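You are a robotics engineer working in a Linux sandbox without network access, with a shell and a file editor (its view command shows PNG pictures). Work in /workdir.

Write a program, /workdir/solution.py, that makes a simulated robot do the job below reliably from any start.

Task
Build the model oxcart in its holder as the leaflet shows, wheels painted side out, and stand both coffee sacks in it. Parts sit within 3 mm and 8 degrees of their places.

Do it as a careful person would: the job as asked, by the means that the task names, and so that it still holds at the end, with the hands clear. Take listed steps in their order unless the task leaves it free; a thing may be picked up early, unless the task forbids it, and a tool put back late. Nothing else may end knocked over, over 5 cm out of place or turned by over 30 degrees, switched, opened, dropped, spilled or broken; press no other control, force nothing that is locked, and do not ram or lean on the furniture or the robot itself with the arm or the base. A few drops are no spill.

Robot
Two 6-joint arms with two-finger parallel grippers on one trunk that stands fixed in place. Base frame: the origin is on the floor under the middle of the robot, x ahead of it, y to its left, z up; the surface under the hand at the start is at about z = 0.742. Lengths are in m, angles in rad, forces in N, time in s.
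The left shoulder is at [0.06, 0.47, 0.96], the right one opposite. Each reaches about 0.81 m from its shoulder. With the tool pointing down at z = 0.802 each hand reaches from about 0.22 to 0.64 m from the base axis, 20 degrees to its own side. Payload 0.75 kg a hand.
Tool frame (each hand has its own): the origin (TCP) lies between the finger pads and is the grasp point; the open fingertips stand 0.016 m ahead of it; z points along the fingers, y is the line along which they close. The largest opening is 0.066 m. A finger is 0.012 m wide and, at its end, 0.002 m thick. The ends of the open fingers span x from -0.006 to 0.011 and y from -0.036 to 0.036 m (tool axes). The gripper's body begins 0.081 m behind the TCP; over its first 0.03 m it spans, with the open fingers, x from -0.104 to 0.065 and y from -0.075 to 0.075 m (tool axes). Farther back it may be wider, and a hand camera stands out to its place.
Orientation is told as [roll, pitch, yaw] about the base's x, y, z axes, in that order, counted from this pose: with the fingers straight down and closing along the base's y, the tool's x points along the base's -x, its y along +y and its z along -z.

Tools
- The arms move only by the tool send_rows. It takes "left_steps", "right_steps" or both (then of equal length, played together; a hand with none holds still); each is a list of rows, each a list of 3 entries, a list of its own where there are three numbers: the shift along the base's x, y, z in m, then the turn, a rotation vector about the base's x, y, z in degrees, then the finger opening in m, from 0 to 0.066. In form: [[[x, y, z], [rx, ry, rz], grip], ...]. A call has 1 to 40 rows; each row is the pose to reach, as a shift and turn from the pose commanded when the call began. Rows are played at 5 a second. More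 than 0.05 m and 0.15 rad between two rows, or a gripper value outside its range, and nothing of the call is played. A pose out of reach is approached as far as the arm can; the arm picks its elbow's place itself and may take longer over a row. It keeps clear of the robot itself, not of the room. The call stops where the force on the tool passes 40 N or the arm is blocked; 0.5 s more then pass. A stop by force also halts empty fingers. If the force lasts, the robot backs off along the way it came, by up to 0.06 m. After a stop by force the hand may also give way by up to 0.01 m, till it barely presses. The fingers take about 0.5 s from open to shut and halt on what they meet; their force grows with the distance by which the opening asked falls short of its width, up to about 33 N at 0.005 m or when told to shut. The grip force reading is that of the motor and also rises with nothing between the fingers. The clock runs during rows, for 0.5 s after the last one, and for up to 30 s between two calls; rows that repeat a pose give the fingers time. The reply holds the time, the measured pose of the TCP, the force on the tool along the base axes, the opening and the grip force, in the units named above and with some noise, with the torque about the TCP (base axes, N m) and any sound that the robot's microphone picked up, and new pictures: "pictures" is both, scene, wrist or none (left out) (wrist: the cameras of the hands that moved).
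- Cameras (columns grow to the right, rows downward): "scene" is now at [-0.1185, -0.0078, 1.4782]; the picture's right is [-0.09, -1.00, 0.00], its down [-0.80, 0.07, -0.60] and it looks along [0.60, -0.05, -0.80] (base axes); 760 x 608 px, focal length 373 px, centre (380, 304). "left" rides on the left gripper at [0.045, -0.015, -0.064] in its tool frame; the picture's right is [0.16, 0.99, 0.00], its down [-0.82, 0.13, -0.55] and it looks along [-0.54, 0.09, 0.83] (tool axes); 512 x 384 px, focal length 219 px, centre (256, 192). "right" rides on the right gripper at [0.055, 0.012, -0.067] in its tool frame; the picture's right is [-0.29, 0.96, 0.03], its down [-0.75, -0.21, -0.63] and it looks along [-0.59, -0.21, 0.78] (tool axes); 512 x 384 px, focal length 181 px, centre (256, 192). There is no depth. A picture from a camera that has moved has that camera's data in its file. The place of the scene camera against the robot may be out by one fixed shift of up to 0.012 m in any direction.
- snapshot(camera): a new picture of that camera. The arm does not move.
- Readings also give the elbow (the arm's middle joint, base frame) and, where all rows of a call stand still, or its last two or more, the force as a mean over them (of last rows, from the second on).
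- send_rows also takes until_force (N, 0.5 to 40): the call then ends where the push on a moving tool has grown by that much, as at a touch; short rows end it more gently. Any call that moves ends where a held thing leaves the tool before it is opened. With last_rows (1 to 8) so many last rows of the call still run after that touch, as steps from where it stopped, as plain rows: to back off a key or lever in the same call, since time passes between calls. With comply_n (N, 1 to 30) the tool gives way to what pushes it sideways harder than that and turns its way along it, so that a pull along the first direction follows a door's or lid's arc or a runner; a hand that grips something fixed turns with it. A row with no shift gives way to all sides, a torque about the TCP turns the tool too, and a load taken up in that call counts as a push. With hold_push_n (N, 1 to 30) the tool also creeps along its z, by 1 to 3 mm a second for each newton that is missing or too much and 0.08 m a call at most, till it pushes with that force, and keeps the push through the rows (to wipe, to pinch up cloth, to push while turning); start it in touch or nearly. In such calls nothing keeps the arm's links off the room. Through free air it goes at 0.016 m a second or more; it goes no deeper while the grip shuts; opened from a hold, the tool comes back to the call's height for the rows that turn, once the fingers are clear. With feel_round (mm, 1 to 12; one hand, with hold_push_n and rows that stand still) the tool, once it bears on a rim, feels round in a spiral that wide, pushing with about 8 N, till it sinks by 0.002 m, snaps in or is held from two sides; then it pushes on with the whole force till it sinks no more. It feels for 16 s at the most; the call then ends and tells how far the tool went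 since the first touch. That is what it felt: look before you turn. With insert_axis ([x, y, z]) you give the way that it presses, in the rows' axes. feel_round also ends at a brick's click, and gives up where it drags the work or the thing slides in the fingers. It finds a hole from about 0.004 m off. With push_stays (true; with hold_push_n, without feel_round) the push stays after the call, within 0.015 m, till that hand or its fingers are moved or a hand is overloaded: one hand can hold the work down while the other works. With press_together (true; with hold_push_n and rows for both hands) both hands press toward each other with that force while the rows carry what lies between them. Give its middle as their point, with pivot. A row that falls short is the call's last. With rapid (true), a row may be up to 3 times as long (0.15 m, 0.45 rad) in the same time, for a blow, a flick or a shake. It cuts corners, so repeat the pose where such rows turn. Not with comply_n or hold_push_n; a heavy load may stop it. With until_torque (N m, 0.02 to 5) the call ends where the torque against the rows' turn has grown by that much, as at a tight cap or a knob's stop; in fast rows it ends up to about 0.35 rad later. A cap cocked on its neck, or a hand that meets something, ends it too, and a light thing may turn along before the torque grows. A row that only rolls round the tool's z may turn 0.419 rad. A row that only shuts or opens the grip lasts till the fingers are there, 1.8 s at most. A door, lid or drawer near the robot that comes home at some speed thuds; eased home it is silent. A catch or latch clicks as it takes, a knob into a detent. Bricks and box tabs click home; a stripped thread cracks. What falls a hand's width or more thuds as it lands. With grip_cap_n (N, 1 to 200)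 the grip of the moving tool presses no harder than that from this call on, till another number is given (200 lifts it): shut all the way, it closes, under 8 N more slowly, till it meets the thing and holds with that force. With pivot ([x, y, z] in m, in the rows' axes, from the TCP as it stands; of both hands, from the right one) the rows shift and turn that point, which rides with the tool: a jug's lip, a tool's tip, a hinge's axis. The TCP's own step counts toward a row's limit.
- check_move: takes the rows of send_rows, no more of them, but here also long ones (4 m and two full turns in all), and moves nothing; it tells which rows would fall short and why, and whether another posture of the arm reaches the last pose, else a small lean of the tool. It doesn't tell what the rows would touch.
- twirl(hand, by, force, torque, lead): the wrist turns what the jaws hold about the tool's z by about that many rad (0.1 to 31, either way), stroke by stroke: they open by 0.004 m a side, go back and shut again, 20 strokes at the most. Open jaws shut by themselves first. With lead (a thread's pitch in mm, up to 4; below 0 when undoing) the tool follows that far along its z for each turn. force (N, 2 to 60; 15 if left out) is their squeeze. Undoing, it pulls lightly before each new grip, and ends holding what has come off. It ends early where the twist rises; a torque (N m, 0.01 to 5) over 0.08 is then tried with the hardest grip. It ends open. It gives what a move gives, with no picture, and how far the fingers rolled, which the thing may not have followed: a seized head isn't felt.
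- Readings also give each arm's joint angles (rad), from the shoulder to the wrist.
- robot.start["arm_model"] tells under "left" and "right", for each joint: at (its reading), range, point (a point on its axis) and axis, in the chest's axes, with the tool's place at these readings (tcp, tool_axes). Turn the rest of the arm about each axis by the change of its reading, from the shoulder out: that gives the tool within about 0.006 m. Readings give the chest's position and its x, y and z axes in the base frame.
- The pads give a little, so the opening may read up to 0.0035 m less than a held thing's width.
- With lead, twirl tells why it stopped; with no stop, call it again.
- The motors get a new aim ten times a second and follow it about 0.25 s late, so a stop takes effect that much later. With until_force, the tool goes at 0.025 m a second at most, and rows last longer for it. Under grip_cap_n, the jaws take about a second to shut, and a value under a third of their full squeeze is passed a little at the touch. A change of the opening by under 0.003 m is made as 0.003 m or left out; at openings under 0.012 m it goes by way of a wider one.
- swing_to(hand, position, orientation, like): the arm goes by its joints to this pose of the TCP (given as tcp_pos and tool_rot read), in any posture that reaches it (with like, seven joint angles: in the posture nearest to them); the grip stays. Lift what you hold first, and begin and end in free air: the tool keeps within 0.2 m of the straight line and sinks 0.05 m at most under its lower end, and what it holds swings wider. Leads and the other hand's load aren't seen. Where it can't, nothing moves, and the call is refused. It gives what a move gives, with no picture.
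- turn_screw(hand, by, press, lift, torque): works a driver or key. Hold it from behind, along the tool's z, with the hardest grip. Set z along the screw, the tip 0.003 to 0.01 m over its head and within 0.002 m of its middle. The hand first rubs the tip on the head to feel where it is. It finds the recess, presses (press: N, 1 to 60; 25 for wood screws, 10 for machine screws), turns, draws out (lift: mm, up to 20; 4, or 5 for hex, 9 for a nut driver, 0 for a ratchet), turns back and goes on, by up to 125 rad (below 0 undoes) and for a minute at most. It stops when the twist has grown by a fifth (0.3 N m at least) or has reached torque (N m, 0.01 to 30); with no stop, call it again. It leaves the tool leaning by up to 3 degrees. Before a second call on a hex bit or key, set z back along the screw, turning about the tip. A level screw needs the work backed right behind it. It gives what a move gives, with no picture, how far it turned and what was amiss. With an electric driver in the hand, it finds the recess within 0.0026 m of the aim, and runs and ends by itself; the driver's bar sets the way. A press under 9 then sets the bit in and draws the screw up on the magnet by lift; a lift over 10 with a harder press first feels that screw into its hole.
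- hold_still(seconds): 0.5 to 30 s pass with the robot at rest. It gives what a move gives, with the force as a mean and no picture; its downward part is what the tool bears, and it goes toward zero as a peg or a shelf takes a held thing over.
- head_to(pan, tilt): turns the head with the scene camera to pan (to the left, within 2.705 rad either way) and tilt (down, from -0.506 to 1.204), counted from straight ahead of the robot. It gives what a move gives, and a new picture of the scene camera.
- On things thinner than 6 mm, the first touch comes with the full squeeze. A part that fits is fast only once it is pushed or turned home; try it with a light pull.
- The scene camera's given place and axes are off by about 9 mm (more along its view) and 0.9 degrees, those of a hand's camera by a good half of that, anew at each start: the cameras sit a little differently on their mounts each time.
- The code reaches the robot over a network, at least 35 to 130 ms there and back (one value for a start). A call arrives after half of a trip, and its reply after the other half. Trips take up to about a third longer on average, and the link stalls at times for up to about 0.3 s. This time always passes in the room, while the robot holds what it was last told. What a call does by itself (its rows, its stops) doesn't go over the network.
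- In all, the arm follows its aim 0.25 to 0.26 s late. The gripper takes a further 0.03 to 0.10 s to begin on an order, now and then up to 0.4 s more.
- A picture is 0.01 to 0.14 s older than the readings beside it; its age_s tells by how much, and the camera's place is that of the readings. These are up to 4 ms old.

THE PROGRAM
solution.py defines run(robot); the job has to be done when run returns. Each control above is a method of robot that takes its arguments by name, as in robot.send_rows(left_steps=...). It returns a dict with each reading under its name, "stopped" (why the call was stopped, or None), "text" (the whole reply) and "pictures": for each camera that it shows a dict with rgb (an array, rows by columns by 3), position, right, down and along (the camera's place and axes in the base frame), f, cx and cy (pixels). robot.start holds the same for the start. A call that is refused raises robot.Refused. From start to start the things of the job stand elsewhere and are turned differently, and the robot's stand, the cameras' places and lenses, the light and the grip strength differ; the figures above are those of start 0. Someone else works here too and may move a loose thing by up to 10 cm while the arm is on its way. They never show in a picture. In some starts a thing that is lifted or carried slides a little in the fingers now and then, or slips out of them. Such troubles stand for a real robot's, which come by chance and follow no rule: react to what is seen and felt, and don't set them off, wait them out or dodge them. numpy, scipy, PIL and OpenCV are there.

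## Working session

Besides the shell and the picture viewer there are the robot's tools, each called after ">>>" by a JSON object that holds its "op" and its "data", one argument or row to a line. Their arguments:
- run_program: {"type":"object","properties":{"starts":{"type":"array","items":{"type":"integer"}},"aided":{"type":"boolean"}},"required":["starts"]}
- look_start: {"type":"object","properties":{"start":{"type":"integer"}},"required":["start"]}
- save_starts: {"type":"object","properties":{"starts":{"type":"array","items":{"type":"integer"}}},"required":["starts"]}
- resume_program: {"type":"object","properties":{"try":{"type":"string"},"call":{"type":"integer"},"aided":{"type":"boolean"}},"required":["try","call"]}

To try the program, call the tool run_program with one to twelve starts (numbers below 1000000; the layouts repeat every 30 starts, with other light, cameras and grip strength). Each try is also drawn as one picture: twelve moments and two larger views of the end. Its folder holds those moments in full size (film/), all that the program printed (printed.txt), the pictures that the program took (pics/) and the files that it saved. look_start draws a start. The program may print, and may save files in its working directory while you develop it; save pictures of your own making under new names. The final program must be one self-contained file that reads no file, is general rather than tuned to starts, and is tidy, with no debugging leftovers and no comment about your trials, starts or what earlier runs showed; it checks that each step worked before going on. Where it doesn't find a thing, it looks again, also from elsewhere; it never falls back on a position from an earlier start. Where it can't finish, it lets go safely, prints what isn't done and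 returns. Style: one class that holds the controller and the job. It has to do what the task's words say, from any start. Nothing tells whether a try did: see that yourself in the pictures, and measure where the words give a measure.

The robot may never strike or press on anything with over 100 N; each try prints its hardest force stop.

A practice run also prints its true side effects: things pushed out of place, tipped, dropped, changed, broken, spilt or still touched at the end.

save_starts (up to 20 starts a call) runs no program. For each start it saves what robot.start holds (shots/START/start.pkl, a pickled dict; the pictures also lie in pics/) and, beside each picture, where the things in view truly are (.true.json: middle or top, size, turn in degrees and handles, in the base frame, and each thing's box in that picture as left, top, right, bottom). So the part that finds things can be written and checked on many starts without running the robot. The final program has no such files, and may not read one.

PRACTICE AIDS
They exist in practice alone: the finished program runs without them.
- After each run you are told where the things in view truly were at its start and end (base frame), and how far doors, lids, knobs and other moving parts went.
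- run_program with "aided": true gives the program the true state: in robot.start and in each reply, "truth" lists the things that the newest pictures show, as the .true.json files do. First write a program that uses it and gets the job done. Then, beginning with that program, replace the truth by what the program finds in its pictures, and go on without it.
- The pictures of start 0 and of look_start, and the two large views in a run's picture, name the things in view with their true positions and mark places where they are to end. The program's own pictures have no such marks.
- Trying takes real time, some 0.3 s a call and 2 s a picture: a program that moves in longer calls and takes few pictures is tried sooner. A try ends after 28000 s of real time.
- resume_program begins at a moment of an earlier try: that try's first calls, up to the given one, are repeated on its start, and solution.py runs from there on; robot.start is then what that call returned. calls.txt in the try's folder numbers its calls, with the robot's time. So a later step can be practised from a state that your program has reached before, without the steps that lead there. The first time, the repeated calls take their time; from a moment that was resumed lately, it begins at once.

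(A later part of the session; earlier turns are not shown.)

```bash
cd /workdir && cat src/60_see.py
```

```text
    # ------------------------------------------------------------ seeing

    @staticmethod
    def stated_eye(picture):
        left, _, right = np.linalg.svd(np.array([picture["right"], picture["down"], picture["along"]]).T)
        return pose(left @ right, picture["position"])

    def eye(self, view, tuning, stray):
        """The camera's pose when it took the view."""
        if view.camera == "scene":
            return view.stated @ nudged(np.eye(4), tuning[MOUNT["scene"]] + stray)
        tool = links(view.camera, view.read[view.camera] + tuning[OFFSETS[view.camera]] + stray)[2]
        return tool @ self.arms[view.camera].mount @ nudged(np.eye(4), tuning[MOUNT[view.camera]])

    def snap(self, camera):
        picture = self.note(self.robot.snapshot(camera=camera))["pictures"][camera]
        view = Record(camera=camera, rgb=np.ascontiguousarray(picture["rgb"], np.uint8), f=float(picture["f"]),
                      centre=np.array([picture["cx"], picture["cy"]], np.float32) - 0.5, stated=self.stated_eye(picture),
                      cache={}, stray={"scene": np.zeros(6), **{side: arm.stray for side, arm in self.arms.items()}},
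                      read={side: arm.read for side, arm in self.arms.items()},
                      gap={side: arm.gap for side, arm in self.arms.items()})
        self.register(view)
        self.latest[camera] = view
        return view

    def register(self, view):
        """Notes in the view where its camera and the robot's parts were."""
        view.eye, view.robot = self.eye(view, self.tuning, view.stray[view.camera]), []
        for side in SIDES:
            solids = arm_solids(side, view.read[side] + self.tuning[OFFSETS[side]] + view.stray[side], view.gap[side])
            view.robot += solids[:2] if side == view.camera else solids

    def sight(self, view, body, margin=0.3):
        """A body in a view, with what may stand in front of it."""
        others = [(*self.solid(other), 0 if other.kind in ("wheel", *SEATS) else margin)
                  for other in self.bodies if other.known and other is not body]
        others += [(*solid, 0.8) for solid in view.robot]
        solids = [self.solid(body)] + others
        rays = np.array([apply(solid[1], solid[0].middle) for solid in solids]) - view.eye[:3, 3]
        radii = np.array([1.1 * MM * solid[0].radius for solid in solids]) + 0.005
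        cones = np.where(radii < norm(rays), np.arcsin(np.minimum(radii / norm(rays), 1)), np.pi)
        ahead = ((np.arccos(np.clip(unit(rays) @ unit(rays[0]), -1, 1)) < cones + cones[0])
                 & (norm(rays) - radii < norm(rays[0]) + radii[0]))
        return Record(view=view, body=body, shape=body.shape,
                      screens=[(shape, np.linalg.inv(matrix) @ view.eye, swell)
                               for shape, matrix, swell in itertools.compress(others, ahead[1:])])

    def showing(self, view, body):
        """How much of the body's outline is in sight, less where it all runs one way."""
        edges = visible_edges(view, body.shape, inverse(view.eye) @ self.solid(body)[1], self.sight(view, body).screens)
        return 2 * np.sqrt(abs(np.linalg.det(edges.normal.T @ edges.normal)))

    def fit(self, views, doubts, rounds=3):
        """Lays bodies on the views without changing anything yet; doubts pairs each with its spread."""
        bodies = [body for body, _ in doubts]
        sights = [self.sight(view, body) for view in views for body in bodies]
        postures = {id(view.stray[side]): view.stray[side] for view in views
                    for side in [view.camera] + [body.holder.side for body in bodies if body.holder]}

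        def unpack(values):
            twists = values.reshape(-1, 6)
            return ({key: stray + twist for (key, stray), twist in zip(postures.items(), twists)},
                    [self.displaced(body, twist) for body, twist in zip(bodies, twists[len(postures):])])

        def place_all(values):
            (strays, frames), placed = unpack(values), []
            for view in views:
                back = inverse(self.eye(view, self.tuning, strays[id(view.stray[view.camera])]))
                for body, frame in zip(bodies, frames):
                    if body.holder:
                        side = body.holder.side
                        joints = view.read[side] + self.tuning[OFFSETS[side]] + strays[id(view.stray[side])]
                        frame = links(side, joints)[2] @ frame
                    placed.append(back @ scaled(frame, self.tuning[SCALE]))
            return np.array(placed)

        spread = np.concatenate([STRAY] * len(postures) + [np.multiply(doubt, [MM] * 3 + [DEG] * 3) for _, doubt in doubts])
        values = fit_models(sights, place_all, np.zeros(len(spread)), np.diag(spread ** 2), rounds)[0]
        strays, frames = unpack(values)
        for sight, matrix in zip(sights, place_all(values)):
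            sight.placed = matrix
        results = []
        for body, frame in zip(bodies, frames):
            own = [sight for sight in sights if sight.body is body and sight.count >= 6]
            weights = np.sqrt([sight.count for sight in own])
            weights /= weights.sum() + 1e-6
            scores = np.array([sight.score for sight in own]) / PLAIN_EDGES.get(body.kind, 1)
            results.append(Record(frame=frame, strays=list(zip(postures.values(), strays.values())), own=own,
                                  sights=sights,  # DEV
                                  score=weights @ scores, count=sum(sight.count for sight in own),
                                  worst=scores[[sight.count >= 60 for sight in own]].min(initial=1),
                                  backing=weights @ [sight.edges.backing.mean() for sight in own]))
        return results

    def look(self, body, views, doubt, guides=()):
        """Corrects the poses of the body, its guides and the arms from the views; tells whether it shows there."""
        doubts = [(body, doubt)] + [(guide, SEATED) for guide in guides]
        results = self.fit(views, doubts + [(self.cart, FIXED)])[:-1]
        poor = [result.score < 0.8 for result in results]
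        if any(poor):
            wider = [(other, np.multiply(spread, 3 if bad else 1)) for (other, spread), bad in zip(doubts, poor)]
            wider = self.fit(views, wider + [(self.cart, FIXED)], 4)[:-1]
            if sum(new.backing - old.backing for new, old in zip(wider, results)) > 0.05:
                results = wider
        self.seen = results[0]  # DEV
        if body.kind == "post" and results[0].score > 0.3 and self.turn_post(body, results[0]):
            raise Trouble("the post's grooves lie otherwise")
        needed = SHOWS - 0.04 * min(len(body.mishaps), 3)
        if results[0].score < needed or body.holder and results[0].worst < 0.8 * needed:
            return False
        for stray, value in results[0].strays:
            stray[:] = value
        body.pose = results[0].frame
        for guide, result in zip(guides, results[1:]):
            earlier, guide.pose = guide.pose, result.frame
            if result.score < SHOWS or (np.abs(self.offset(guide, guide.home)) > (3, 3, 8)).any():
                guide.pose = earlier
        for view in views:
            self.register(view)
        return True

    def displaced(self, body, twist):
        """The body's pose shifted, and turned about its core; a post's faces stay flat on the fingers."""
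        core = shift(body.shape.core * self.mm)
        frame = nudged(body.pose @ core, twist)
        skew = wrap(bearing(frame[1]), QUARTER)
        if body.holder and body.kind == "post" and abs(skew) < 15 * DEG:
            frame = frame @ pose(rz(skew))
        return frame @ inverse(core)

    def viewpoints(self, arm, target, heading, lean, distance, roll=None, avoid=(), margin=20, subjects=()):
        """Joint angles from which the hand's camera sees the target and the subjects about as wished, the best first."""
        lens = apply(arm.mount, self.tuning[MOUNT[arm.side]][:3])
        grid = np.array(list(itertools.product(np.arange(-6, 6) * 25 * DEG, np.arange(-3, 4) * 12 * DEG)))
        gazes = np.array([aim(heading + a, np.clip(lean + b, 0, 80 * DEG)) for a, b in grid])
        rolls = np.array([rz(k * np.pi / 6) @ ry(0.28) for k in range(12)])
        ranges = distance * np.array([1, 1.25, 1.6, 2.2])
        tools = np.zeros((len(gazes), len(rolls), len(ranges), 4, 4))
        tools[..., :3, :3] = (gazes[:, None] @ rolls)[:, :, None]
        eyes = target - gazes[:, None, None, :, 2] * ranges[:, None] + 0 * tools[..., :3, 3]
        tools[..., :3, 3] = eyes - tools[..., :3, :3] @ lens
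        joints = joints_for(arm.side, tools)
        cost = (0.3 * strain(joints) + 8 * (1 - gazes[:, :, 2] @ aim(heading, lean)[:, 2])[:, None, None]
                + 3 * np.log(ranges / distance))
        cost += np.nan_to_num(0.15 * np.abs(joints - self.joints(arm)).max(axis=-1) if roll is None
                              else 0.5 * np.abs(joints[..., 5] - roll))
        obstacles = self.obstacles(arm) + list(avoid)
        screens = self.scenery(self.cart, *subjects) + (list(avoid) or self.robot_solids(OTHER[arm.side]))
        for shape, matrix in screens:
            back = np.linalg.inv(matrix)
            if distance_to(shape, apply(back, [target]))[0] > 0:
                hidden = cast(shape, apply(back, target), apply(back, eyes[:, 0].reshape(-1, 3))) < 1
                cost += 5 * hidden.reshape(-1, 1, len(ranges))
        view, found = Record(**vars(self.latest[arm.side])), []
        view.gap = {side: other.gap for side, other in self.arms.items()}
        for index in np.argsort(cost, axis=None)[:400]:
            choice = joints.reshape(-1, 6)[index]
            if np.isfinite(choice).all() and self.arm_room(arm, choice, obstacles, margin + 1) >= margin:
                view.read = {side: choice - self.tuning[OFFSETS[side]] if other is arm else other.read
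                             for side, other in self.arms.items()}
                self.register(view)
                found.append((cost.flat[index] - sum(np.log(10 + self.showing(view, body)) for body in subjects), choice))
                if len(found) >= (50 if subjects else 11):
                    break
        if not found:
            raise Trouble("nowhere to look from")
        return [choice for _, choice in sorted(found, key=lambda entry: entry[0])[::10]]

    def peer(self, arm, point, turned, lean, distance, **wishes):
        """Brings a hand's camera to look at a point, turned from the arm's own heading by so many degrees."""
        heading = bearing(point - SHOULDERS[arm.side]) + turned * np.sign(SHOULDERS[arm.side][1]) * DEG
        if not arm.held and arm.grip < WIDE and self.arm_room(arm, self.joints(arm), self.obstacles(arm), 31) > 30:
            self.set_grip(arm, WIDE)
        self.travel(arm, *self.viewpoints(arm, point, heading, lean * DEG, distance, **wishes))

    def views_of(self, point, distance, subjects=()):
        """Pictures of a point from several sides, by each free hand that gets near it."""
        views = []
        for side, arm in self.arms.items():
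            for wish in ((-50, 50), (0, 20), (50, 50)) if norm(point - SHOULDERS[side]) < 0.85 and not arm.held else ():
                with contextlib.suppress(Trouble):
                    self.make_way(arm)
                    self.peer(arm, point, *self.rng.normal(wish, 7), distance, margin=35, subjects=subjects)
                    views.append(self.snap(side))
        return views or [self.snap("scene")]

    def tour(self, scatter=0.0):
        """Yields views of the cart and of the whole table, taken from above anything that may stand there."""
        unknown = (make_shape([(box((150, 950), 700, (0, 105)), "plain")], spacing=50), scaled(shift(self.table * UP)))
        for arm in self.arms.values():
            self.make_way(arm)
            side = np.sign(SHOULDERS[arm.side][1])
            for x, y, turned, lean, distance, roll in SURVEY:
                point = apply(self.cart.pose, [x * MM, 0, -0.03]) if y is None else np.array([x * MM, side * y * MM, self.table])
                with contextlib.suppress(Trouble):
                    self.peer(arm, self.rng.normal(point, [0.04 * scatter, 0.04 * scatter, 0]),
                              *self.rng.normal((turned, lean), (20 * scatter, 8 * scatter)), distance * MM,
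                              roll=side * roll * DEG, avoid=[unknown], margin=30)
                    yield self.snap(arm.side)
            self.park(arm)

    # ------------------------------------------------------------ calibrating

    @staticmethod
    def cart_frame(tuning):
        return pose(rz(tuning[CART][3]), tuning[CART][:3])

    def adopt(self, tuning):
        self.tuning = tuning
        self.cart.pose = self.cart_frame(tuning)
        self.table = self.cart.pose[2, 3] - BED_HEIGHT * self.mm

    def fit_mount(self, arm, views):
        """Finds where the camera sits on the hand from the fingers in its pictures, and returns the doubt."""
        sights = [Record(view=view, shape=SHAPES["finger tip"], screens=(), matrix=matrix)
                  for view in views for _, matrix in fingers_at(np.eye(4), view.gap[arm.side])]

        def place_all(values):
            return np.array([inverse(arm.mount @ nudged(np.eye(4), values)) @ sight.matrix for sight in sights])

        results = []
        for place in itertools.product((-7, 0, 7), (-7, 0, 7), (-12, 0, 12)):
            found = fit_models(sights, place_all, np.r_[place, 0, 0, 0] * MM, np.diag([3, 3, 5, 6, 6, 6]) ** 2 * 1e-6, 4)
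            results.append((np.mean([darkness(sight) for sight in sights]), found))
        self.tuning[MOUNT[arm.side]], doubt = max(results, key=lambda result: result[0])[1]
        return doubt + np.diag([0.3, 0.3, 0.3, 2, 2, 2]) ** 2 * 1e-6

    def learn_from(self, view, doubt):
        """Corrects the tuning from the cart in one view, and returns the doubt that is left."""
        self.register(view)
        sight = self.sight(view, self.cart, 4)

        def place_all(values):
            return (inverse(self.eye(view, values, values[35:])) @ scaled(self.cart_frame(values), values[SCALE]))[None]

        joint = np.diag(np.r_[np.zeros(35), STRAY ** 2])
        joint[:35, :35] = doubt
        values, joint = fit_models([sight], place_all, np.r_[self.tuning, np.zeros(6)], joint, 4)
        view.score = sight.score
        if sight.count < 60 or sight.score < 0.6:
            return doubt
        self.adopt(values[:35])
        return joint[:35, :35]

    def find_leaflet(self, view, yaws):
        """Finds the place and size of the leaflet, which stands in the arms' way."""
        def place_all(values):
            return (inverse(view.eye) @ scaled(pose(rz(values[2]), [*values[:2], self.table]), values[3]))[None]

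        self.register(view)
        leaflet, results = self.add_body("leaflet"), []
        for frame in self.search(self.chart([view]), leaflet.shape, yaws):
            leaflet.pose = frame
            sight, values = self.sight(view, leaflet), np.r_[frame[:2, 3], bearing(frame[:, 0]), 1]
            for doubt in (1, 0.4):
                values, _ = fit_models([sight], place_all, values, np.diag([0.015, 0.015, 0.04, 0.04]) ** 2 * doubt ** 2)
            results.append((sight.score * sight.count, values))
        x, y, yaw, leaflet.size = max(results, key=lambda result: result[0])[1]
        leaflet.pose, leaflet.known = pose(rz(yaw), [x, y, self.table]), True
        return leaflet

    def calibrate(self):
        """Finds the cart, and with it the model's size and the errors of the joints and cameras."""
        scene = self.snap("scene")
        chart, yaws = self.chart([scene]), [rz(angle * DEG) for angle in range(-40, 41, 4)]
        self.cart = self.add_body("cart", self.search(chart, SHAPES["cart"], yaws)[0])
        self.tuning[CART] = np.r_[self.cart.pose[:3, 3], bearing(self.cart.pose[:, 0])]
        first = np.diag(np.r_[50, 20, 20, 8, 50, 6, 6, 12, 12, 12, 12, [0] * 12, [20, 6, 6, 40, 15, 40] * 2] * 1e-3) ** 2
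        fingers = {side: [] for side in SIDES}
        for side, arm in self.arms.items():
            for opening in (0.025, WIDE):
                self.set_grip(arm, opening)
                fingers[side].append(self.snap(side))
            first[MOUNT[side], MOUNT[side]] = self.fit_mount(arm, fingers[side])
        doubt, views = self.learn_from(scene, first), [scene]
        leaflet, first_eye = self.find_leaflet(scene, yaws), scene.eye
        for view in self.tour():
            views.append(view)
            doubt = self.learn_from(view, doubt)
        doubt = first / 4
        for side, arm in self.arms.items():
            fingers[side][-1].rgb = np.uint8(np.mean([view.rgb for view in views if view.camera == side], axis=0))
            doubt[MOUNT[side], MOUNT[side]] = self.fit_mount(arm, fingers[side]) / 4
        for view in sorted(views, key=lambda view: -view.score):
            doubt = self.learn_from(view, doubt)
        leaflet.pose = self.eye(scene, self.tuning, 0) @ inverse(first_eye) @ leaflet.pose
        for view in views:
            self.register(view)
        return views
```

```bash
cd /workdir && cat src/65_find.py
```

```text
    # ------------------------------------------------------------ finding things

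    def chart(self, views, centre=(0, 0, 0), radius=2.0, ceiling=0.03):
        """The spots close below a ceiling on which things may lie, and how sharply each view shows them."""
        cells = np.array(list(itertools.product(range(48, 280), range(-215, 215))))
        cells = cells[norm(cells * 0.003 - centre[:2]) < radius]
        spots = np.c_[cells * 0.003, np.full(len(cells), self.table)]
        scenery = self.scenery()
        if scenery:
            fall = free_way(scenery, spots + ceiling * UP, spots)
            kept = (fall > 0) & (fall * ceiling < 0.031)
            cells, spots = cells[kept], (spots + np.outer(1 - fall, ceiling * UP))[kept]
        sharp = np.zeros((len(views), len(spots)), np.float32)
        for view, row in zip(views, sharp):
            seen = apply(inverse(view.eye), spots + 0.007 * UP)
            shown = np.flatnonzero((seen[:, 2] > 0.05) & in_frame(view, project(view, seen), 8))
            shown = shown[free_way(scenery + view.robot, view.eye[:3, 3], spots[shown] + 0.007 * UP) == 1]
            row[shown] = view.f * MM / norm(seen[shown])
        return Record(views=views, cells=cells, spots=spots, sharp=sharp)

    def resting(self, shape, rotation, spot):
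        """The pose of a shape that lies with its core over a spot."""
        offset = -rotation @ shape.core
        offset[2] = -(shape.corners @ rotation[2]).min()
        return pose(rotation, spot + offset * self.mm)

    def is_vacant(self, shape, frame):
        inner = scaled(frame, self.tuning[SCALE]) @ shift(shape.core) * [0.7, 0.7, 0.7, 1] @ shift(-shape.core)
        return clearance([(shape, inner)], self.scenery(), 0) > -1

    def search(self, chart, shape, rotations, count=8):
        """The poses on the chart at which the shape matches the views best."""
        stride = 1 if shape.radius < 25 else 2
        keep = (chart.cells % stride == 0).all(axis=1)
        spots, weight = chart.spots[keep], np.minimum(chart.sharp[:, keep], 1)
        weight *= (-chart.sharp[:, keep]).argsort(axis=0).argsort(axis=0) < 6
        if shape.solids[0][1] in ("red", "yellow"):
            height = apply(self.resting(shape, rotations[0], np.zeros(3)), shape.core * self.mm)
            tint = np.zeros(len(spots))
            for view, row in zip(chart.views, weight):
                pixels = (project(view, apply(inverse(view.eye), spots[row > 0] + height)) / 2).astype(int)
                paints = paint_map(view, 2, PAINTS.index(shape.solids[0][1]))
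                tint[row > 0] += row[row > 0] * paints[tuple(np.clip(pixels[:, ::-1], 0, np.array(paints.shape) - 1).T)]
            weight *= tint > 38 * weight.sum(axis=0)
        spots, weight = spots[weight.any(axis=0)], weight[:, weight.any(axis=0)]
        ratings = np.zeros((len(rotations), len(spots)))
        tiles = spots[:, :2] // (0.1 if len(chart.views) > 1 else 0.2) @ [1, 100]
        for tile in np.unique(tiles):
            index = np.flatnonzero(tiles == tile)
            middle = spots[index].mean(axis=0)
            for rotation, rating in zip(rotations, ratings):
                matrix = scaled(self.resting(shape, rotation, middle), self.tuning[SCALE])
                sums = np.zeros((2, len(index)))
                for view, row in zip(chart.views, weight[:, index]):
                    if row.any():
                        step = int(np.clip(round(2.2 * stride * view.f * MM / norm(view.eye[:3, 3] - middle)), 1, 5))
                        offsets = (spots[index[row > 0]] - middle) @ view.eye[:3, :3]
                        sums[:, row > 0] += row[row > 0] * slide_over(view, shape, inverse(view.eye) @ matrix, offsets, step)
                rating[index] = sums[0] / (sums[1] + 0.3)
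        found = []
        while len(found) < count and ratings.size and ratings.max() > 0.03:
            which, spot = np.unravel_index(ratings.argmax(), ratings.shape)
            frame = self.resting(shape, rotations[which], spots[spot])
            vacant = self.is_vacant(shape, frame)
            if vacant:
                found.append(frame)
                self.rated = getattr(self, 'rated', []) + [ratings.max()]  # DEV
            ratings[:, norm(spots - spots[spot]) < (np.clip(0.6 * shape.radius, 12, 30) if vacant else 7) * MM] = 0
        return found

    def best_views(self, views, body):
        return sorted(views, key=lambda view: self.showing(view, body))[-8:]

    def examine(self, body, views, doubt):
        """The best fit of a body near its pose to the views that show it best."""
        views, first, core, results = self.best_views(views, body), body.pose, shift(body.shape.core * self.mm), []
        for rotation in [UPRIGHT] + MISTAKES.get(body.kind, []):
            body.pose = first @ core @ pose(rotation) @ inverse(core)
            results += self.fit(views, [(body, doubt)])
        body.pose = first
        return max(results, key=lambda result: result.score + result.backing + 0.12 * (result is results[0]))

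    def turn_post(self, post, result):
        """Turns the post's pose by quarter turns till its grooves lie where all views so far show them."""
        post.signs = post.signs + sum(groove_signs(sight) for sight in result.own)
        striped = (post.signs[0] - 0.15 * post.signs[1]) / (post.signs[1] + 0.3)
        quarters = np.argmax(striped + np.roll(striped, -1))
        post.pose, post.signs = post.pose @ pose(rz(quarters * QUARTER)), np.roll(post.signs, -quarters, axis=1)
        return quarters

    def locate(self, bodies, charts, views, lies):
        """Looks for bodies of one kind on the charts; a doubtful find only tells where to look next."""
        body = bodies[0]
        shape = ROUGH.get(body.kind, body.shape)
        if body.kind in SEATS:
            shape = make_shape(shape.solids + [(points + part.seat, paint) for part in self.carried(body)
                                               for points, paint in ROUGH.get(part.kind, part.shape).solids])
        rotations = [rz(angle * DEG) @ rotation for rotation, period in lies
                     for angle in np.arange(0, period, min(22.5, 500 / shape.radius))]
        results = []
        self.rated = []  # DEV
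        for frame in (frame for chart in charts for frame in self.search(chart, shape, rotations, 3 + 2 * len(bodies))):
            trial = Record(**{**vars(body), "pose": frame, "shape": shape if body.kind in SEATS else body.shape})
            results.append(self.examine(trial, views, (3, 3, 1, 0.3, 0.3, 250 / shape.radius)))
        self.tried = results  # DEV
        for result in results:
            result.doubt = 1.5 / np.sqrt(result.count + 1)
            result.sure = result.score > 0.55 + result.doubt
        missing = list(bodies)
        for result in sorted(results, key=lambda result: result.doubt - result.backing - result.sure):
            if missing and result.score > 0.45 and self.is_vacant(body.shape, result.frame):
                found = missing.pop(0)
                found.pose, found.known = result.frame, result.sure

    def find_stock(self, stand, views):
        """Finds the parts that a stand holds."""
        parts = self.carried(stand) if stand.known else []
        for part in parts:
            part.pose, part.known, part.signs = stand.pose @ shift(np.array(part.seat) * self.mm), True, 0
        for part in parts:
            for _ in range(2):
                result = self.examine(part, views, (1, 1, 0.5, 1, 1, 3))
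                if result.score < 0.75:
                    result = max(result, self.examine(part, views, (6, 6, 0.5, 3, 3, 2)), key=lambda fit: fit.backing)
                part.pose = result.frame
                if part.kind != "post" or not self.turn_post(part, result):
                    break
            part.score = result.score  # DEV
            if result.score < SHOWS:
                part.stocked, part.known = None, False

    def seek(self, body):
        """Looks for a body: where it was, round about, then all over the table and closely at what is most like it."""
        sought = body.stocked or body
        for other in [sought] + self.carried(sought):
            other.known = False
        for far in (False, True, False):
            far = far or sought.pose is None
            centre, radius = (np.zeros(3), 2.0) if far else (self.middle(sought), 0.16)
            views = list(self.tour(1.0)) if far else self.views_of(centre, 0.2, [sought])
            if not far and sought.kind not in SEATS:
                result = self.examine(sought, views, LET_GO)
                if result.score > 0.7:
                    sought.pose = result.frame
                    sought.known = self.look(sought, views, LET_GO)
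            if not sought.known:
                sought.entered, sought.signs = None, 0
                self.locate([sought], [self.chart(views, centre, radius, ceiling) for ceiling in (0.03, 0.1)], views, LIES[sought.kind])
            if sought.known:
                self.find_stock(sought, views)
                break
        if not body.known:
            body.stocked = body.stand if sought is body else body.stocked
            raise Trouble(f"the {body.kind} is lost")

    def take_stock(self, views):
        """Finds the stands with their parts, then the loose parts."""
        for kind, seats in SEATS.items():
            stand = self.add_body(kind)
            for name, seat in seats:
                part = self.add_body(name)
                part.stand, part.stocked, part.seat = stand, stand, seat
            self.locate([stand], [self.chart(views[:1])], views, LIES[kind])
            area, stand.known = (self.middle(stand), 0.07) if stand.known else (), False
            self.locate([stand], [self.chart(views, *area)], views, LIES[kind])
            self.find_stock(stand, views)
        for group in ({"wheel": 2, "yoke": 1, "sack": 2}, {"collar": 2, "pin": 3}):
            chart = self.chart(views)
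            for kind, count in group.items():
                self.locate([self.add_body(kind) for _ in range(count)], [chart], views, LIES[kind][:1])
        self.outline_table()

    def outline_table(self):
        """Notes the part of the table that is sure to be there: that between the things on it."""
        feet = np.vstack([apply(matrix, shape.corners) for shape, matrix in self.scenery()])
        self.tabletop = ConvexHull(feet[feet[:, 2] < self.table + 0.01, :2]).equations
```

```bash
cd /workdir && cat src/70_plan.py
```

```text
    # ------------------------------------------------------------ planning

    def goal_frame(self, target, height=0.0):
        return self.cart.pose @ pose(target.rotation, (target.place + height * target.way) * self.mm)

    def ghosts(self):
        """The room that the parts still to come will take up, the wheels' way on included."""
        return [(SHAPES[target.kind], scaled(self.goal_frame(target, height), self.tuning[SCALE]))
                for target in LEAFLET if not self.part_at(target)
                for height in (range(0, 70, 13) if target.kind == "wheel" else [0])]

    def part_at(self, target):
        return next((body for body in self.bodies if body.home is target), None)

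    @staticmethod
    def symmetries(kind):
        return np.array([pose(rz(2 * np.pi * k / SYMMETRY[kind])) for k in range(SYMMETRY[kind])])

    def grips(self, body):
        """The tool's poses on the body; the last one is the present grip if it is held."""
        points, tools, widths, costs = GRIPS[body.kind]
        tools, widths = tools.copy(), widths * self.mm
        tools[:, :3, 3] += points * self.mm
        if body.holder:
            tools, widths, costs = np.r_[tools, [inverse(body.pose)]], np.r_[widths, body.holder.width], np.r_[costs, 0]
        return Record(tools=tools, widths=widths, costs=costs, slop=1.5 * (np.arange(len(tools)) >= len(points)))

    def options(self, body, grips, frames, costs=0.0, shifts=np.zeros((1, 3)), shift_costs=0.0, care=1.0):
        """Every way in which an arm reaches the body at these poses, each pose moved by each shift."""
        turned = np.array(frames)[:, None] @ self.symmetries(body.kind)
        tools = turned[:, :, None] @ grips.tools
        up, height = tools[..., 2, :3], (tools[..., 2, 3] - self.table) / MM
        palm = height + (up @ SHAPES["palm"].corners.T).min(axis=-1)
        up = np.where([0, 1, 0], -np.abs(up), up)
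        tips = height + (up @ SHAPES["finger"].corners.T).min(axis=-1) + up[..., 1] * (grips.widths / MM / 2 + 4)
        floor = min(apply(self.solid(body, frames[0])[1], body.shape.corners)[:, 2].min() - self.table, 0) / MM
        frame, variant, grip = np.nonzero((palm > floor + 4 - grips.slop) & (tips > floor - 3 * grips.slop))
        cost = (costs + np.zeros(len(frames)))[frame] + grips.costs[grip] + 0.1 * np.maximum(12 - palm[frame, variant, grip], 0)
        tools = np.repeat(tools[frame, variant, grip][:, None], len(shifts), axis=1)
        tools[..., :3, 3] += shifts
        cost = cost[:, None] + shift_costs + care * np.array([strain(joints_for(side, tools)) for side in SIDES])
        for tool in body.mishaps:
            cost += 1.5 * np.exp(-(((tools - tool) * [2, 2, 2, 30]) ** 2).sum(axis=(-2, -1)))
        side, row, moved = np.nonzero(np.isfinite(cost))
        return Record(side=side, grip=grip[row], frame=frame[row], tool=tools[row, moved], cost=cost[side, row, moved],
                      station=frame[row] * len(shifts) + moved, stations=len(frames) * len(shifts), steps={})

    def free_spots(self, body):
        """Spots of the table on which the body is out of the way, the best first, and a cost for how tight each is."""
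        spots = np.array(list(itertools.product(np.arange(0.2, 0.56, 0.025), np.arange(-0.5, 0.51, 0.025), [0])))
        spots = spots[self.overhang(spots) < -body.shape.radius * MM]
        space = np.min([distance_to(shape, apply(np.linalg.inv(matrix), spots + (self.table + height) * UP))
                        for shape, matrix in self.scenery(body) + self.ghosts() for height in (0.005, 0.07)], axis=0)
        costs = (np.maximum(50 + body.shape.radius - space, 0) + self.rng.uniform(0, 20, len(spots))) / 25 + np.abs(spots[:, 1])
        order = np.array([index for index in np.argsort(costs) if space[index] > 10 + np.median(body.shape.half)], int)
        cells = (spots[order, :2] + MM) // np.where(np.abs(spots[order, 1:2]) < 0.15, 0.05, 0.1) @ [1, 100]
        order = order[np.sort(np.unique(cells + 0.5 * (np.abs(spots[order, 1]) < 0.15), return_index=True)[1])]
        return spots[order], costs[order] - costs.min(initial=9)

    def rest_options(self, body, grips):
        """The ways to lay the body down on a free spot of the table."""
        lies = [(rz(angle * DEG) @ rotation, 3 * number) for number, (rotation, period) in
                enumerate(LIES[body.kind][:2 if body.kind == "collar" else 1]) for angle in range(0, period, 20)]
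        dislike = 8 * (body.kind in ("post", "side board", "end board"))
        return self.options(body, grips, [self.resting(body.shape, rotation, self.table * UP) for rotation, _ in lies],
                            np.array([cost + dislike for _, cost in lies]), *self.free_spots(body))

    def hand_room(self, side, tool, gap, obstacles):
        """The room in mm round the fingers and round the rest of the arm."""
        joints = joints_for(side, tool)
        if not np.isfinite(joints).all():
            return -99, -99
        solids = arm_solids(side, joints, gap)
        return clearance(solids[:2], obstacles, 4), self.room(solids[2:4], obstacles, 12)

    def way_out(self, side, tool, gap, obstacles, ways, slop, load=None, hindrances=()):
        """The first of the ways (lists of shifts) that is clear for hand and load, and a cost for how tight it is."""
        for shifts in ways:
            cost, joints = 0.0, joints_for(side, np.array([tool, shift(shifts[-1]) @ tool]))
            stops = np.vstack([np.linspace(a, b, 2 + int(norm(b - a) / 0.012))
                               for a, b in zip([0.003 * unit(shifts[0]), *shifts], shifts)])
            for stop in stops if np.abs(joints[1] - joints[0]).max() < 0.8 else ():
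                fingers, palm = self.hand_room(side, shift(stop) @ tool, gap, obstacles)
                if fingers < 1 - slop or palm < 4 - slop or (
                        load and clearance([(load[0], shift(stop) @ load[1])], hindrances, 3) < 1):
                    break
                cost = max(cost, 0.7 * max(2.5 - fingers, 0) + 0.2 * (12 - palm))
            else:
                if np.abs(joints[1] - joints[0]).max() < 0.8:
                    return shifts, cost
        return None, np.inf

    def station(self, body, grips, options, index, obstacles, target=None, taking=False):
        """Works out one option: how the hand comes and goes, both empty and loaded."""
        side, grip, tool = SIDES[options.side[index]], options.grip[index], options.tool[index]
        action = self.pick if taking else self.lay_down if not target else self.sweep if target.swept else self.fit_in
        step = Record(action=action, arm=self.arms[side], tool=tool, frame=tool @ inverse(grips.tools[grip]), cost=np.inf,
                      width=grips.widths[grip], target=target, drop=target.drops[options.frame[index]] if target and not taking else 0)
        solid, slop = self.solid(body, step.frame), grips.slop[grip]
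        back, level = -tool[:3, 2], unit(-tool[:3, 2] * [1, 1, 0])
        ways = [[0.04 * back], [0.04 * UP], [0.04 * unit(back + level)], [0.018 * back, 0.018 * back + 0.04 * UP]]
        for slack, dislike in ((0.007, 0), (0.004, 1)) if taking else ((0.005, 0), (0.003, 0.5)):
            step.opening = min(step.width + 2 * slack, WIDE)
            fingers, palm = self.hand_room(side, tool, step.opening, obstacles + [solid])
            if fingers > -0.5 - slop and palm > 4 - slop:
                step.empty, cost = self.way_out(side, tool, step.opening, obstacles + [solid], ways[:3 if taking else 4], slop)
                step.cost = cost + dislike
                if np.isfinite(cost):
                    break
        if np.isfinite(step.cost):
            ways = [[0.035 * UP], *([0.007 * UP, 0.01 * UP + 0.06 * rz(a) @ level] for a in (0, -0.8, 0.8))]
            hindrances = obstacles
            if target:
                way = self.cart.pose[:3, :3] @ target.way
                inside = max((self.goal_frame(target, target.depth) - step.frame)[:3, 3] @ way, 0)
                ways = [[(inside + 0.016) * way], [(inside + 0.003) * way, (inside + 0.005) * way + 0.025 * UP]]
                hindrances = self.scenery(body, self.cart, *target.swept, *(other for other in self.bodies if other.entered))
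            elif body.stocked and taking:
                ways, hindrances = ways[:1], []
            step.loaded, cost = self.way_out(side, tool, step.width, obstacles, ways, slop, solid, hindrances)
            step.cost += cost / 2
        return step

    def meeting(self, body, grips, giver, given, variant, taken):
        """Works out where and how one hand passes the body to the other."""
        sides = SIDES[giver], SIDES[1 - giver]
        tools = grips.tools[given], self.symmetries(body.kind)[variant] @ grips.tools[taken]
        gaps = np.minimum(grips.widths[[given, taken]] + [0.01, 0.014], WIDE)
        step = Record(action=self.hand_over, arm=self.arms[sides[1]], width=grips.widths[taken], opening=gaps[1], cost=np.inf)
        for backs in ((0, 0), (0, 0.012), (0.012, 0), (0, 0.035), (0.035, 0)):
            first, second = (fingers_at(tool @ shift(-back * Z), gap) + [(SHAPES["palm"], scaled(tool @ shift(-back * Z)))]
                             for tool, gap, back in zip(tools, gaps, backs))
            if clearance(first, second, 7) < 6 - grips.slop[given] or clearance(second, [self.solid(body, np.eye(4))], 3) < 2:
                return step
        frames = np.array([pose(turn(unit(self.rng.normal(size=3)) * self.rng.uniform(0, 1) ** 0.4 * np.pi)) for _ in range(800)] * 8)
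        frames[:, :3, 3] = self.rng.uniform([0.26, -0.25, 0.08], [0.5, 0.25, 0.22], (len(frames), 3)) + self.table * UP
        frames = frames[self.overhang(frames[:, :3, 3]) < -0.02]
        joints = [joints_for(side, frames @ tool) for side, tool in zip(sides, tools)]
        over = apply(inverse(self.cart.pose), frames[:, :3, 3])
        cost = sum(strain(joints_for(side, frames @ tool @ shift(-back * Z)))
                   for side, tool in zip(sides, tools) for back in (0, 0.04))
        cost += 8 * (frames[:, 2, 3] - self.table) + 0.7 * ((np.abs(over[:, 1]) < 0.08) & (over[:, 0] > -0.24))
        cost += 25 * np.maximum(self.overhang(frames[:, :3, 3]) + 0.11, 0)
        cost += 0.15 * sum(np.nan_to_num(np.abs(angles[:, 3])) for angles in joints)
        for index in np.argsort(cost)[:40]:
            if np.isfinite(cost[index]) and all(self.room(arm_solids(side, angles[index], WIDE)[:4], self.scenery(body), 26) > 25
                                                for side, angles in zip(sides, joints)):
                if self.room([self.solid(body, frames[index])], self.scenery(body), 26) > 25:
                    step.frame, step.tool, step.cost = frames[index], frames[index] @ tools[1], max(cost[index] - 3, 0) / 2
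                    step.empty = [-0.04 * step.tool[:3, 2]]
                    break
        return step

    def choices(self, body, target):
        """All that may be done with the body on its way to the target."""
        grips = self.grips(body)
        lay = self.rest_options(body, grips)
        turned = self.symmetries(body.kind)[:, None] @ grips.tools
        facing = dot(grips.tools[:, None, None, :3, 2], turned[..., :3, 2])
        apart = norm((grips.tools[:, None, None] - turned) @ [*FINGER_TIPS, 1])
        passing = np.where((facing < 0.35) & (apart > 0.02), 7 + 2 * np.maximum(facing + 0.4, 0) + grips.costs, np.inf)
        passing[..., grips.slop > 0] = np.inf
        take = Record(**{**vars(lay), "cost": self.taking_cost(lay) + np.where(grips.slop[lay.grip] > 0, np.inf, 6), "steps": {}})
        fit = self.options(body, grips, [self.goal_frame(target, drop) for drop in target.drops], np.array(target.drops) / 8, care=2.5)
        return Record(grips=grips, lay=lay, take=take, fit=fit, passing=np.array([passing, passing]), meetings={})

    @staticmethod
    def taking_cost(options):
        """A camera that hangs below the fingers sees little of what they are to take."""
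        return options.cost + 1.5 * np.maximum(-options.tool[:, 2, 0], 0)

    @staticmethod
    def prospects(choices):
        """The cost still to come for each hand and grip, and for each place of rest, by the number of new grips."""
        lay, take, fit = choices.lay, choices.take, choices.fit
        holds, rests = [np.full((2, len(choices.grips.tools)), np.inf)], []
        np.minimum.at(holds[0], (fit.side, fit.grip), fit.cost)
        for _ in range(REGRIPS):
            rests.append(np.full(lay.stations, np.inf))
            np.minimum.at(rests[-1], take.station, take.cost + holds[-1][take.side, take.grip])
            hold = np.minimum(holds[-1], (choices.passing + holds[-1][::-1, None, None]).min(axis=(2, 3)))
            np.minimum.at(hold.ravel(), lay.side * hold.shape[1] + lay.grip, lay.cost + rests[-1][lay.station])
            holds.append(hold)
        return holds, rests

    def plan(self, body, target, aside=False):
        """The cheapest clear chain of steps that takes the body to the target, by way of the table if aside."""
        choices = self.choices(body, target)
        grips, lay, take, fit = choices.grips, choices.lay, choices.take, choices.fit
        first = self.options(body, grips, [self.where(body)])
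        first.cost = self.taking_cost(first)
        near, later = self.scenery(body), self.scenery(body) + self.ghosts()

        def choose(options, costs, *details):
            index = costs.argmin() if len(costs) else None
            if index is None or not np.isfinite(costs[index]):
                raise Trouble("no way to bring the " + body.kind)
            if index not in options.steps:
                options.steps[index] = self.station(body, grips, options, index, *details)
                options.cost[index] += options.steps[index].cost
                surprises.append(options.steps[index].cost)
            chain.append(options.steps[index])
            return options.side[index], options.grip[index], options.station[index]

        for tries in range(1500):
            (holds, rests), chain, surprises = self.prospects(choices), [], [0.0]
            if aside:
                holds[-1][:] = np.inf
                np.minimum.at(holds[-1], (lay.side, lay.grip), lay.cost + rests[-1][lay.station])
            if body.holder:
                side, grip = SIDES.index(body.holder.side), len(grips.tools) - 1
            else:
                side, grip, _ = choose(first, first.cost + holds[-1][first.side, first.grip], near, body.entered, True)
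            for left in range(REGRIPS - 1, -2, -1):
                if np.isinf(sum(surprises)):
                    break
                fitting = np.where((fit.side == side) & (fit.grip == grip), fit.cost, np.inf)
                forced = aside and left == REGRIPS - 1
                if left < 0 or not forced and holds[0][side, grip] <= holds[left + 1][side, grip]:
                    choose(fit, fitting, near, target)
                    break
                laying = np.where((lay.side == side) & (lay.grip == grip), lay.cost + rests[left][lay.station], np.inf)
                passing = choices.passing[side, grip] + holds[left][1 - side]
                if forced or laying.min(initial=np.inf) <= passing.min():
                    spot = choose(lay, laying, near)[2]
                    side, grip, _ = choose(take, np.where(take.station == spot, take.cost + holds[left][take.side, take.grip],
                                                          np.inf), later if aside else near, None, True)
                else:
                    key = (side, grip, *np.unravel_index(passing.argmin(), passing.shape))
                    if key not in choices.meetings:
                        choices.meetings[key] = self.meeting(body, grips, *key)
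                        choices.passing[key] += choices.meetings[key].cost
                        surprises.append(choices.meetings[key].cost)
                    chain.append(choices.meetings[key])
                    side, grip = 1 - side, key[3]
            if sum(surprises) <= 0.3 + 0.02 * tries:
                self.tries = tries  # DEV
                return chain
        raise Trouble("no way to bring the " + body.kind)

    def rough_room(self, tools, gap, obstacles, far=15.0):
        """About how much room in mm the hand has at each of many poses."""
        hand = fingers_at(np.eye(4), gap) + [(SHAPES["palm"], scaled(np.eye(4)))]
        probes = np.vstack([apply(matrix, np.r_[shape.corners, shape.probes[::12]]) for shape, matrix in hand])
        points = probes @ tools[:, :3, :3].transpose(0, 2, 1) + tools[:, None, :3, 3]
        room = np.minimum((points[..., 2] - self.table) / MM, far)
        for shape, matrix in obstacles:
            local = apply(np.linalg.inv(matrix), points)
            near = (np.abs(local - shape.middle) < shape.half + far).all(axis=-1)
            room[near] = np.minimum(room[near], distance_to(shape, local[near]))
        return room[:, probes[:, 2] < 0].min(axis=1)

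    def touches(self, tools, stroke, obstacles):
        """The arms and tool poses from which the shut hand can make a stroke, those with most room first."""
        found = []
        for side in SIDES:
            cost = sum(strain(joints_for(side, shift(way) @ tools)) / 2 for way in (0, stroke)) + 2 * np.maximum(-tools[:, 2, 0], 0)
            index = np.flatnonzero(np.isfinite(cost))[:800]
            rooms = np.minimum(*(self.rough_room(shift(way) @ tools[index], 0, obstacles) for way in (0, stroke)))
            found += [(cost[k] - room, side, k) for k, room in zip(index, rooms) if room > 2]
        return [(self.arms[side], tools[k]) for _, side, k in sorted(found)[:12]]

    def plan_drag(self, body, strokes):
        """How the shut fingers can draw a body over the table by one of the strokes, the earlier the better."""
        group = [body] + self.carried(body)
        solid, obstacles, others = self.solid(body), self.scenery(body), self.scenery(*group)
        points = apply(solid[1], body.shape.core + np.outer((0, 50, -50) if body.kind == "yoke" else 0, X))
        points[:, 2] = apply(solid[1], body.shape.corners)[:, 2].min() + (0.011 if body.shape.radius > 40 else 0.003)
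        hooked = body.kind == "collar" and abs(body.pose[2, 2]) > 0.9
        points[:, 2] += 0.002 * hooked
        angles = self.rng.uniform([-np.pi, 0.35 * hooked, -np.pi], [np.pi, 1, np.pi], (20000, 3))
        axes = np.array([pose(aim(heading, lean ** 0.6, roll)) for heading, lean, roll in angles]) @ shift(-FINGER_ENDS)
        for stroke, point in itertools.product(strokes, points):
            if clearance([(body.shape, shift(u * stroke + 0.003 * UP) @ solid[1]) for u in np.linspace(0.2, 1, 5)], others, 1) < 0:
                continue
            behind = 0 if hooked else 0.207 - 0.2 * free_way([solid], point - 0.2 * unit(stroke), [point])[0]
            for arm, tool in self.touches(shift(point - behind * unit(stroke)) @ axes, stroke, others):
                for _ in range(0 if hooked else 20):
                    if clearance(fingers_at(tool, 0), [self.solid(other) for other in group], 4) < 3:
                        tool = shift(-0.003 * unit(stroke)) @ tool
                ways = [[0.008 * UP, 0.008 * UP + 0.03 * way] for way in (UP, -tool[:3, 2], unit(stroke))]
                empty = self.way_out(arm.side, tool, 0, obstacles, ways, 1.5)[0]
                if empty and self.way_out(arm.side, tool, 0, others, [[stroke, *(stroke + empty)]], 1.5)[0]:
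                    return Record(action=self.drag, arm=arm, tool=tool, frame=body.pose, stroke=stroke, empty=empty, cost=0)
        raise Trouble("no way to reach the " + body.kind)

    def strokes_into_the_open(self, body):
        """Shifts that make a body easier to take, the best first: those that will do, and those that only help."""
        strokes = np.array([rz(angle * DEG) @ [length, 0, 0] for length in (0.11, 0.07, 0.045, 0.025) for angle in range(0, 360, 20)])
        core, obstacles = apply(self.solid(body)[1], body.shape.core), self.scenery(body)
        axes = [pose(aim(heading * DEG, lean * DEG)) for heading in range(0, 360, 15) for lean in (5, 20, 30, 40, 50)]

        def openness(point):
            tools = shift(point) @ axes @ shift(-FINGER_TIPS)
            tools = tools[np.isfinite([joints_for(side, tools) for side in SIDES]).any(axis=(0, 2))]
            return np.exp(self.rough_room(tools, 0.03, obstacles, 10) / 4).sum()

        merits = np.array([openness(core + stroke) * self.rng.uniform(1, 1.3) for stroke in strokes])
        self.tried = merits, openness(core)  # DEV
        strokes, merits = strokes[np.argsort(-merits)], -np.sort(-merits)
        return strokes[merits > 2 * openness(core) + 60], strokes[merits > 1.3 * openness(core)]

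    def plan_sweep(self, body, strokes):
        """How the yoke, held upright, can sweep a small body along one of the strokes where no finger gets to it."""
        yoke = next(other for other in self.bodies if other.kind == "yoke")
        small = [other for other in self.bodies if other.kind in ("pin", "collar") and other.known and not other.entered]
        solid, obstacles = self.solid(body), self.scenery(yoke, *small)
        start = apply(solid[1], body.shape.core) * [1, 1, 0] + (self.table + 0.001) * UP
        for stroke, angle in itertools.product(strokes, (0, 180, 90, 270, 20, 160, 200, 340, 70, 110, 250, 290)):
            way = stroke + 0.015 * unit(stroke)
            frame = pose(rz(bearing(way) + angle * DEG) @ ry(QUARTER), start + stroke - 0.018 * unit(way)) @ shift(-YOKE_END * self.mm)
            movers = [mover for u in np.linspace(0, 1, 12)
                      for mover in (self.solid(yoke, shift(-1.1 * u * way) @ frame), (body.shape, shift((0.3 + 0.7 * u) * stroke) @ solid[1]))]
            if yoke.known and not yoke.entered and body.kind in ("pin", "collar") and clearance(movers, obstacles, 4) > 3:
                local, swept = inverse(self.cart.pose) @ frame, [other for other in small if clearance(movers, [self.solid(other)]) < 2]
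                target = goal("yoke", local[:3, 3] / self.mm, local[:3, :3], (norm(way) - 0.016) / self.mm,
                              -unit(way) @ self.cart.pose[:3, :3], swept=swept)
                if np.isfinite(self.easiest_take(yoke, frame, target=target).cost):
                    return Record(action=self.rake, arm=None, yoke=yoke, target=target)
        raise Trouble("no way to reach the " + body.kind)

    def plan_freeing(self, body):
        """How to get a body out into the open."""
        good, fair = self.strokes_into_the_open(body)
        for strokes, planner in itertools.product((good, fair[len(good):]), (self.plan_drag, self.plan_sweep)):
            with contextlib.suppress(Trouble):
                return planner(body, strokes)
        raise Trouble("no way to reach the " + body.kind)

    def hindrance(self, body, target):
        """The loose thing beside the target but for which the body could be brought there, if there is one."""
        way = [self.solid(body, self.goal_frame(target, height)) for height in (0, target.depth + 10)]
        loose = [other for other in self.bodies if other.kind in LIES and other.known
                 and other is not body and not (other.entered or other.stocked)]
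        gaps = [clearance(way, [self.solid(other)], 60) for other in loose]
        for other in (loose[index] for index in np.argsort(gaps) if gaps[index] < 50):
            group = [other] + self.carried(other)
            for member in group:
                member.known = False
            try:
                self.plan(body, target)
                return other
            except Trouble:
                continue
            finally:
                for member in group:
                    member.known = True
        return None

    def strokes_aside(self, stand):
        """Short shifts that take a stand away from the growing cart but leave it about where it stood."""
        if stand.origin is None:
            stand.origin = self.middle(stand)
        solids, ghosts = [self.solid(body) for body in [stand] + self.carried(stand)], self.ghosts()
        strokes = [rz(bearing(stand.pose[:, 0]) + (face + skew) * DEG) @ [length, 0, 0]
                   for length in (0.028, 0.014) for face in range(0, 360, 90) for skew in (-20, 0, 20)]
        strokes = [stroke for stroke in strokes if norm(self.middle(stand) + stroke - stand.origin) < 0.043]
        gains = np.array([clearance([(shape, shift(stroke) @ matrix) for shape, matrix in solids], ghosts, 80)
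                          for stroke in strokes]) - clearance(solids, ghosts, 80)
        return [strokes[index] + IDLE_STROKE * unit(strokes[index]) for index in np.argsort(-gains) if gains[index] > 4]

    def easiest_take(self, body, frame, ghosts=(), target=None):
        """The best of the plainest ways to take the body at this pose."""
        grips, obstacles, best = self.grips(body), [*self.scenery(body), *ghosts], Record(cost=np.inf)
        options = self.options(body, grips, [frame])
        costs = self.taking_cost(options)
        for index in np.argsort(costs)[:200 if target else 40]:
            if costs[index] < best.cost:
                step = self.station(body, grips, options, index, obstacles, target, True)
                step.cost += costs[index]
                best = step if step.cost < best.cost else best
        return best

    def choose_part(self, target):
        """The free part for the target that leaves the best ones for the like targets."""
        targets = [target] + [other for other in LEAFLET
                              if other.kind == target.kind and other is not target and not self.part_at(other)]
        bodies = [body for body in self.bodies if body.kind == target.kind and not body.home]
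        costs = np.full((len(targets), len(bodies)), 60.0)
        for row, other in zip(costs, targets):
            choices = self.choices(bodies[0], other)
            hold = self.prospects(choices)[0][2]
            for number, body in enumerate(bodies):
                if body.known:
                    first = self.options(body, choices.grips, [self.where(body)])
                    row[number] = (self.taking_cost(first) + hold[first.side, first.grip]).min(initial=60)
        costs[0] = 1.01 * costs[0] + [8 * body.setbacks - 99 * (bool(body.holder) or body.entered is target) for body in bodies]
        costs[0] += [20 * bool(body.stocked and np.isinf(self.easiest_take(body, body.pose).cost)) for body in bodies]
        return bodies[min(itertools.permutations(range(len(bodies))), key=lambda order: costs[:, order].trace())[0]]

    def will_be_shut_in(self, body):
        """Whether the growing cart would hit the body or make it hard to take."""
        ghosts = self.ghosts()
        return (clearance([self.solid(body)], ghosts) < 12
                or not self.easiest_take(body, body.pose, ghosts).cost < self.easiest_take(body, body.pose).cost + 1.5)
```

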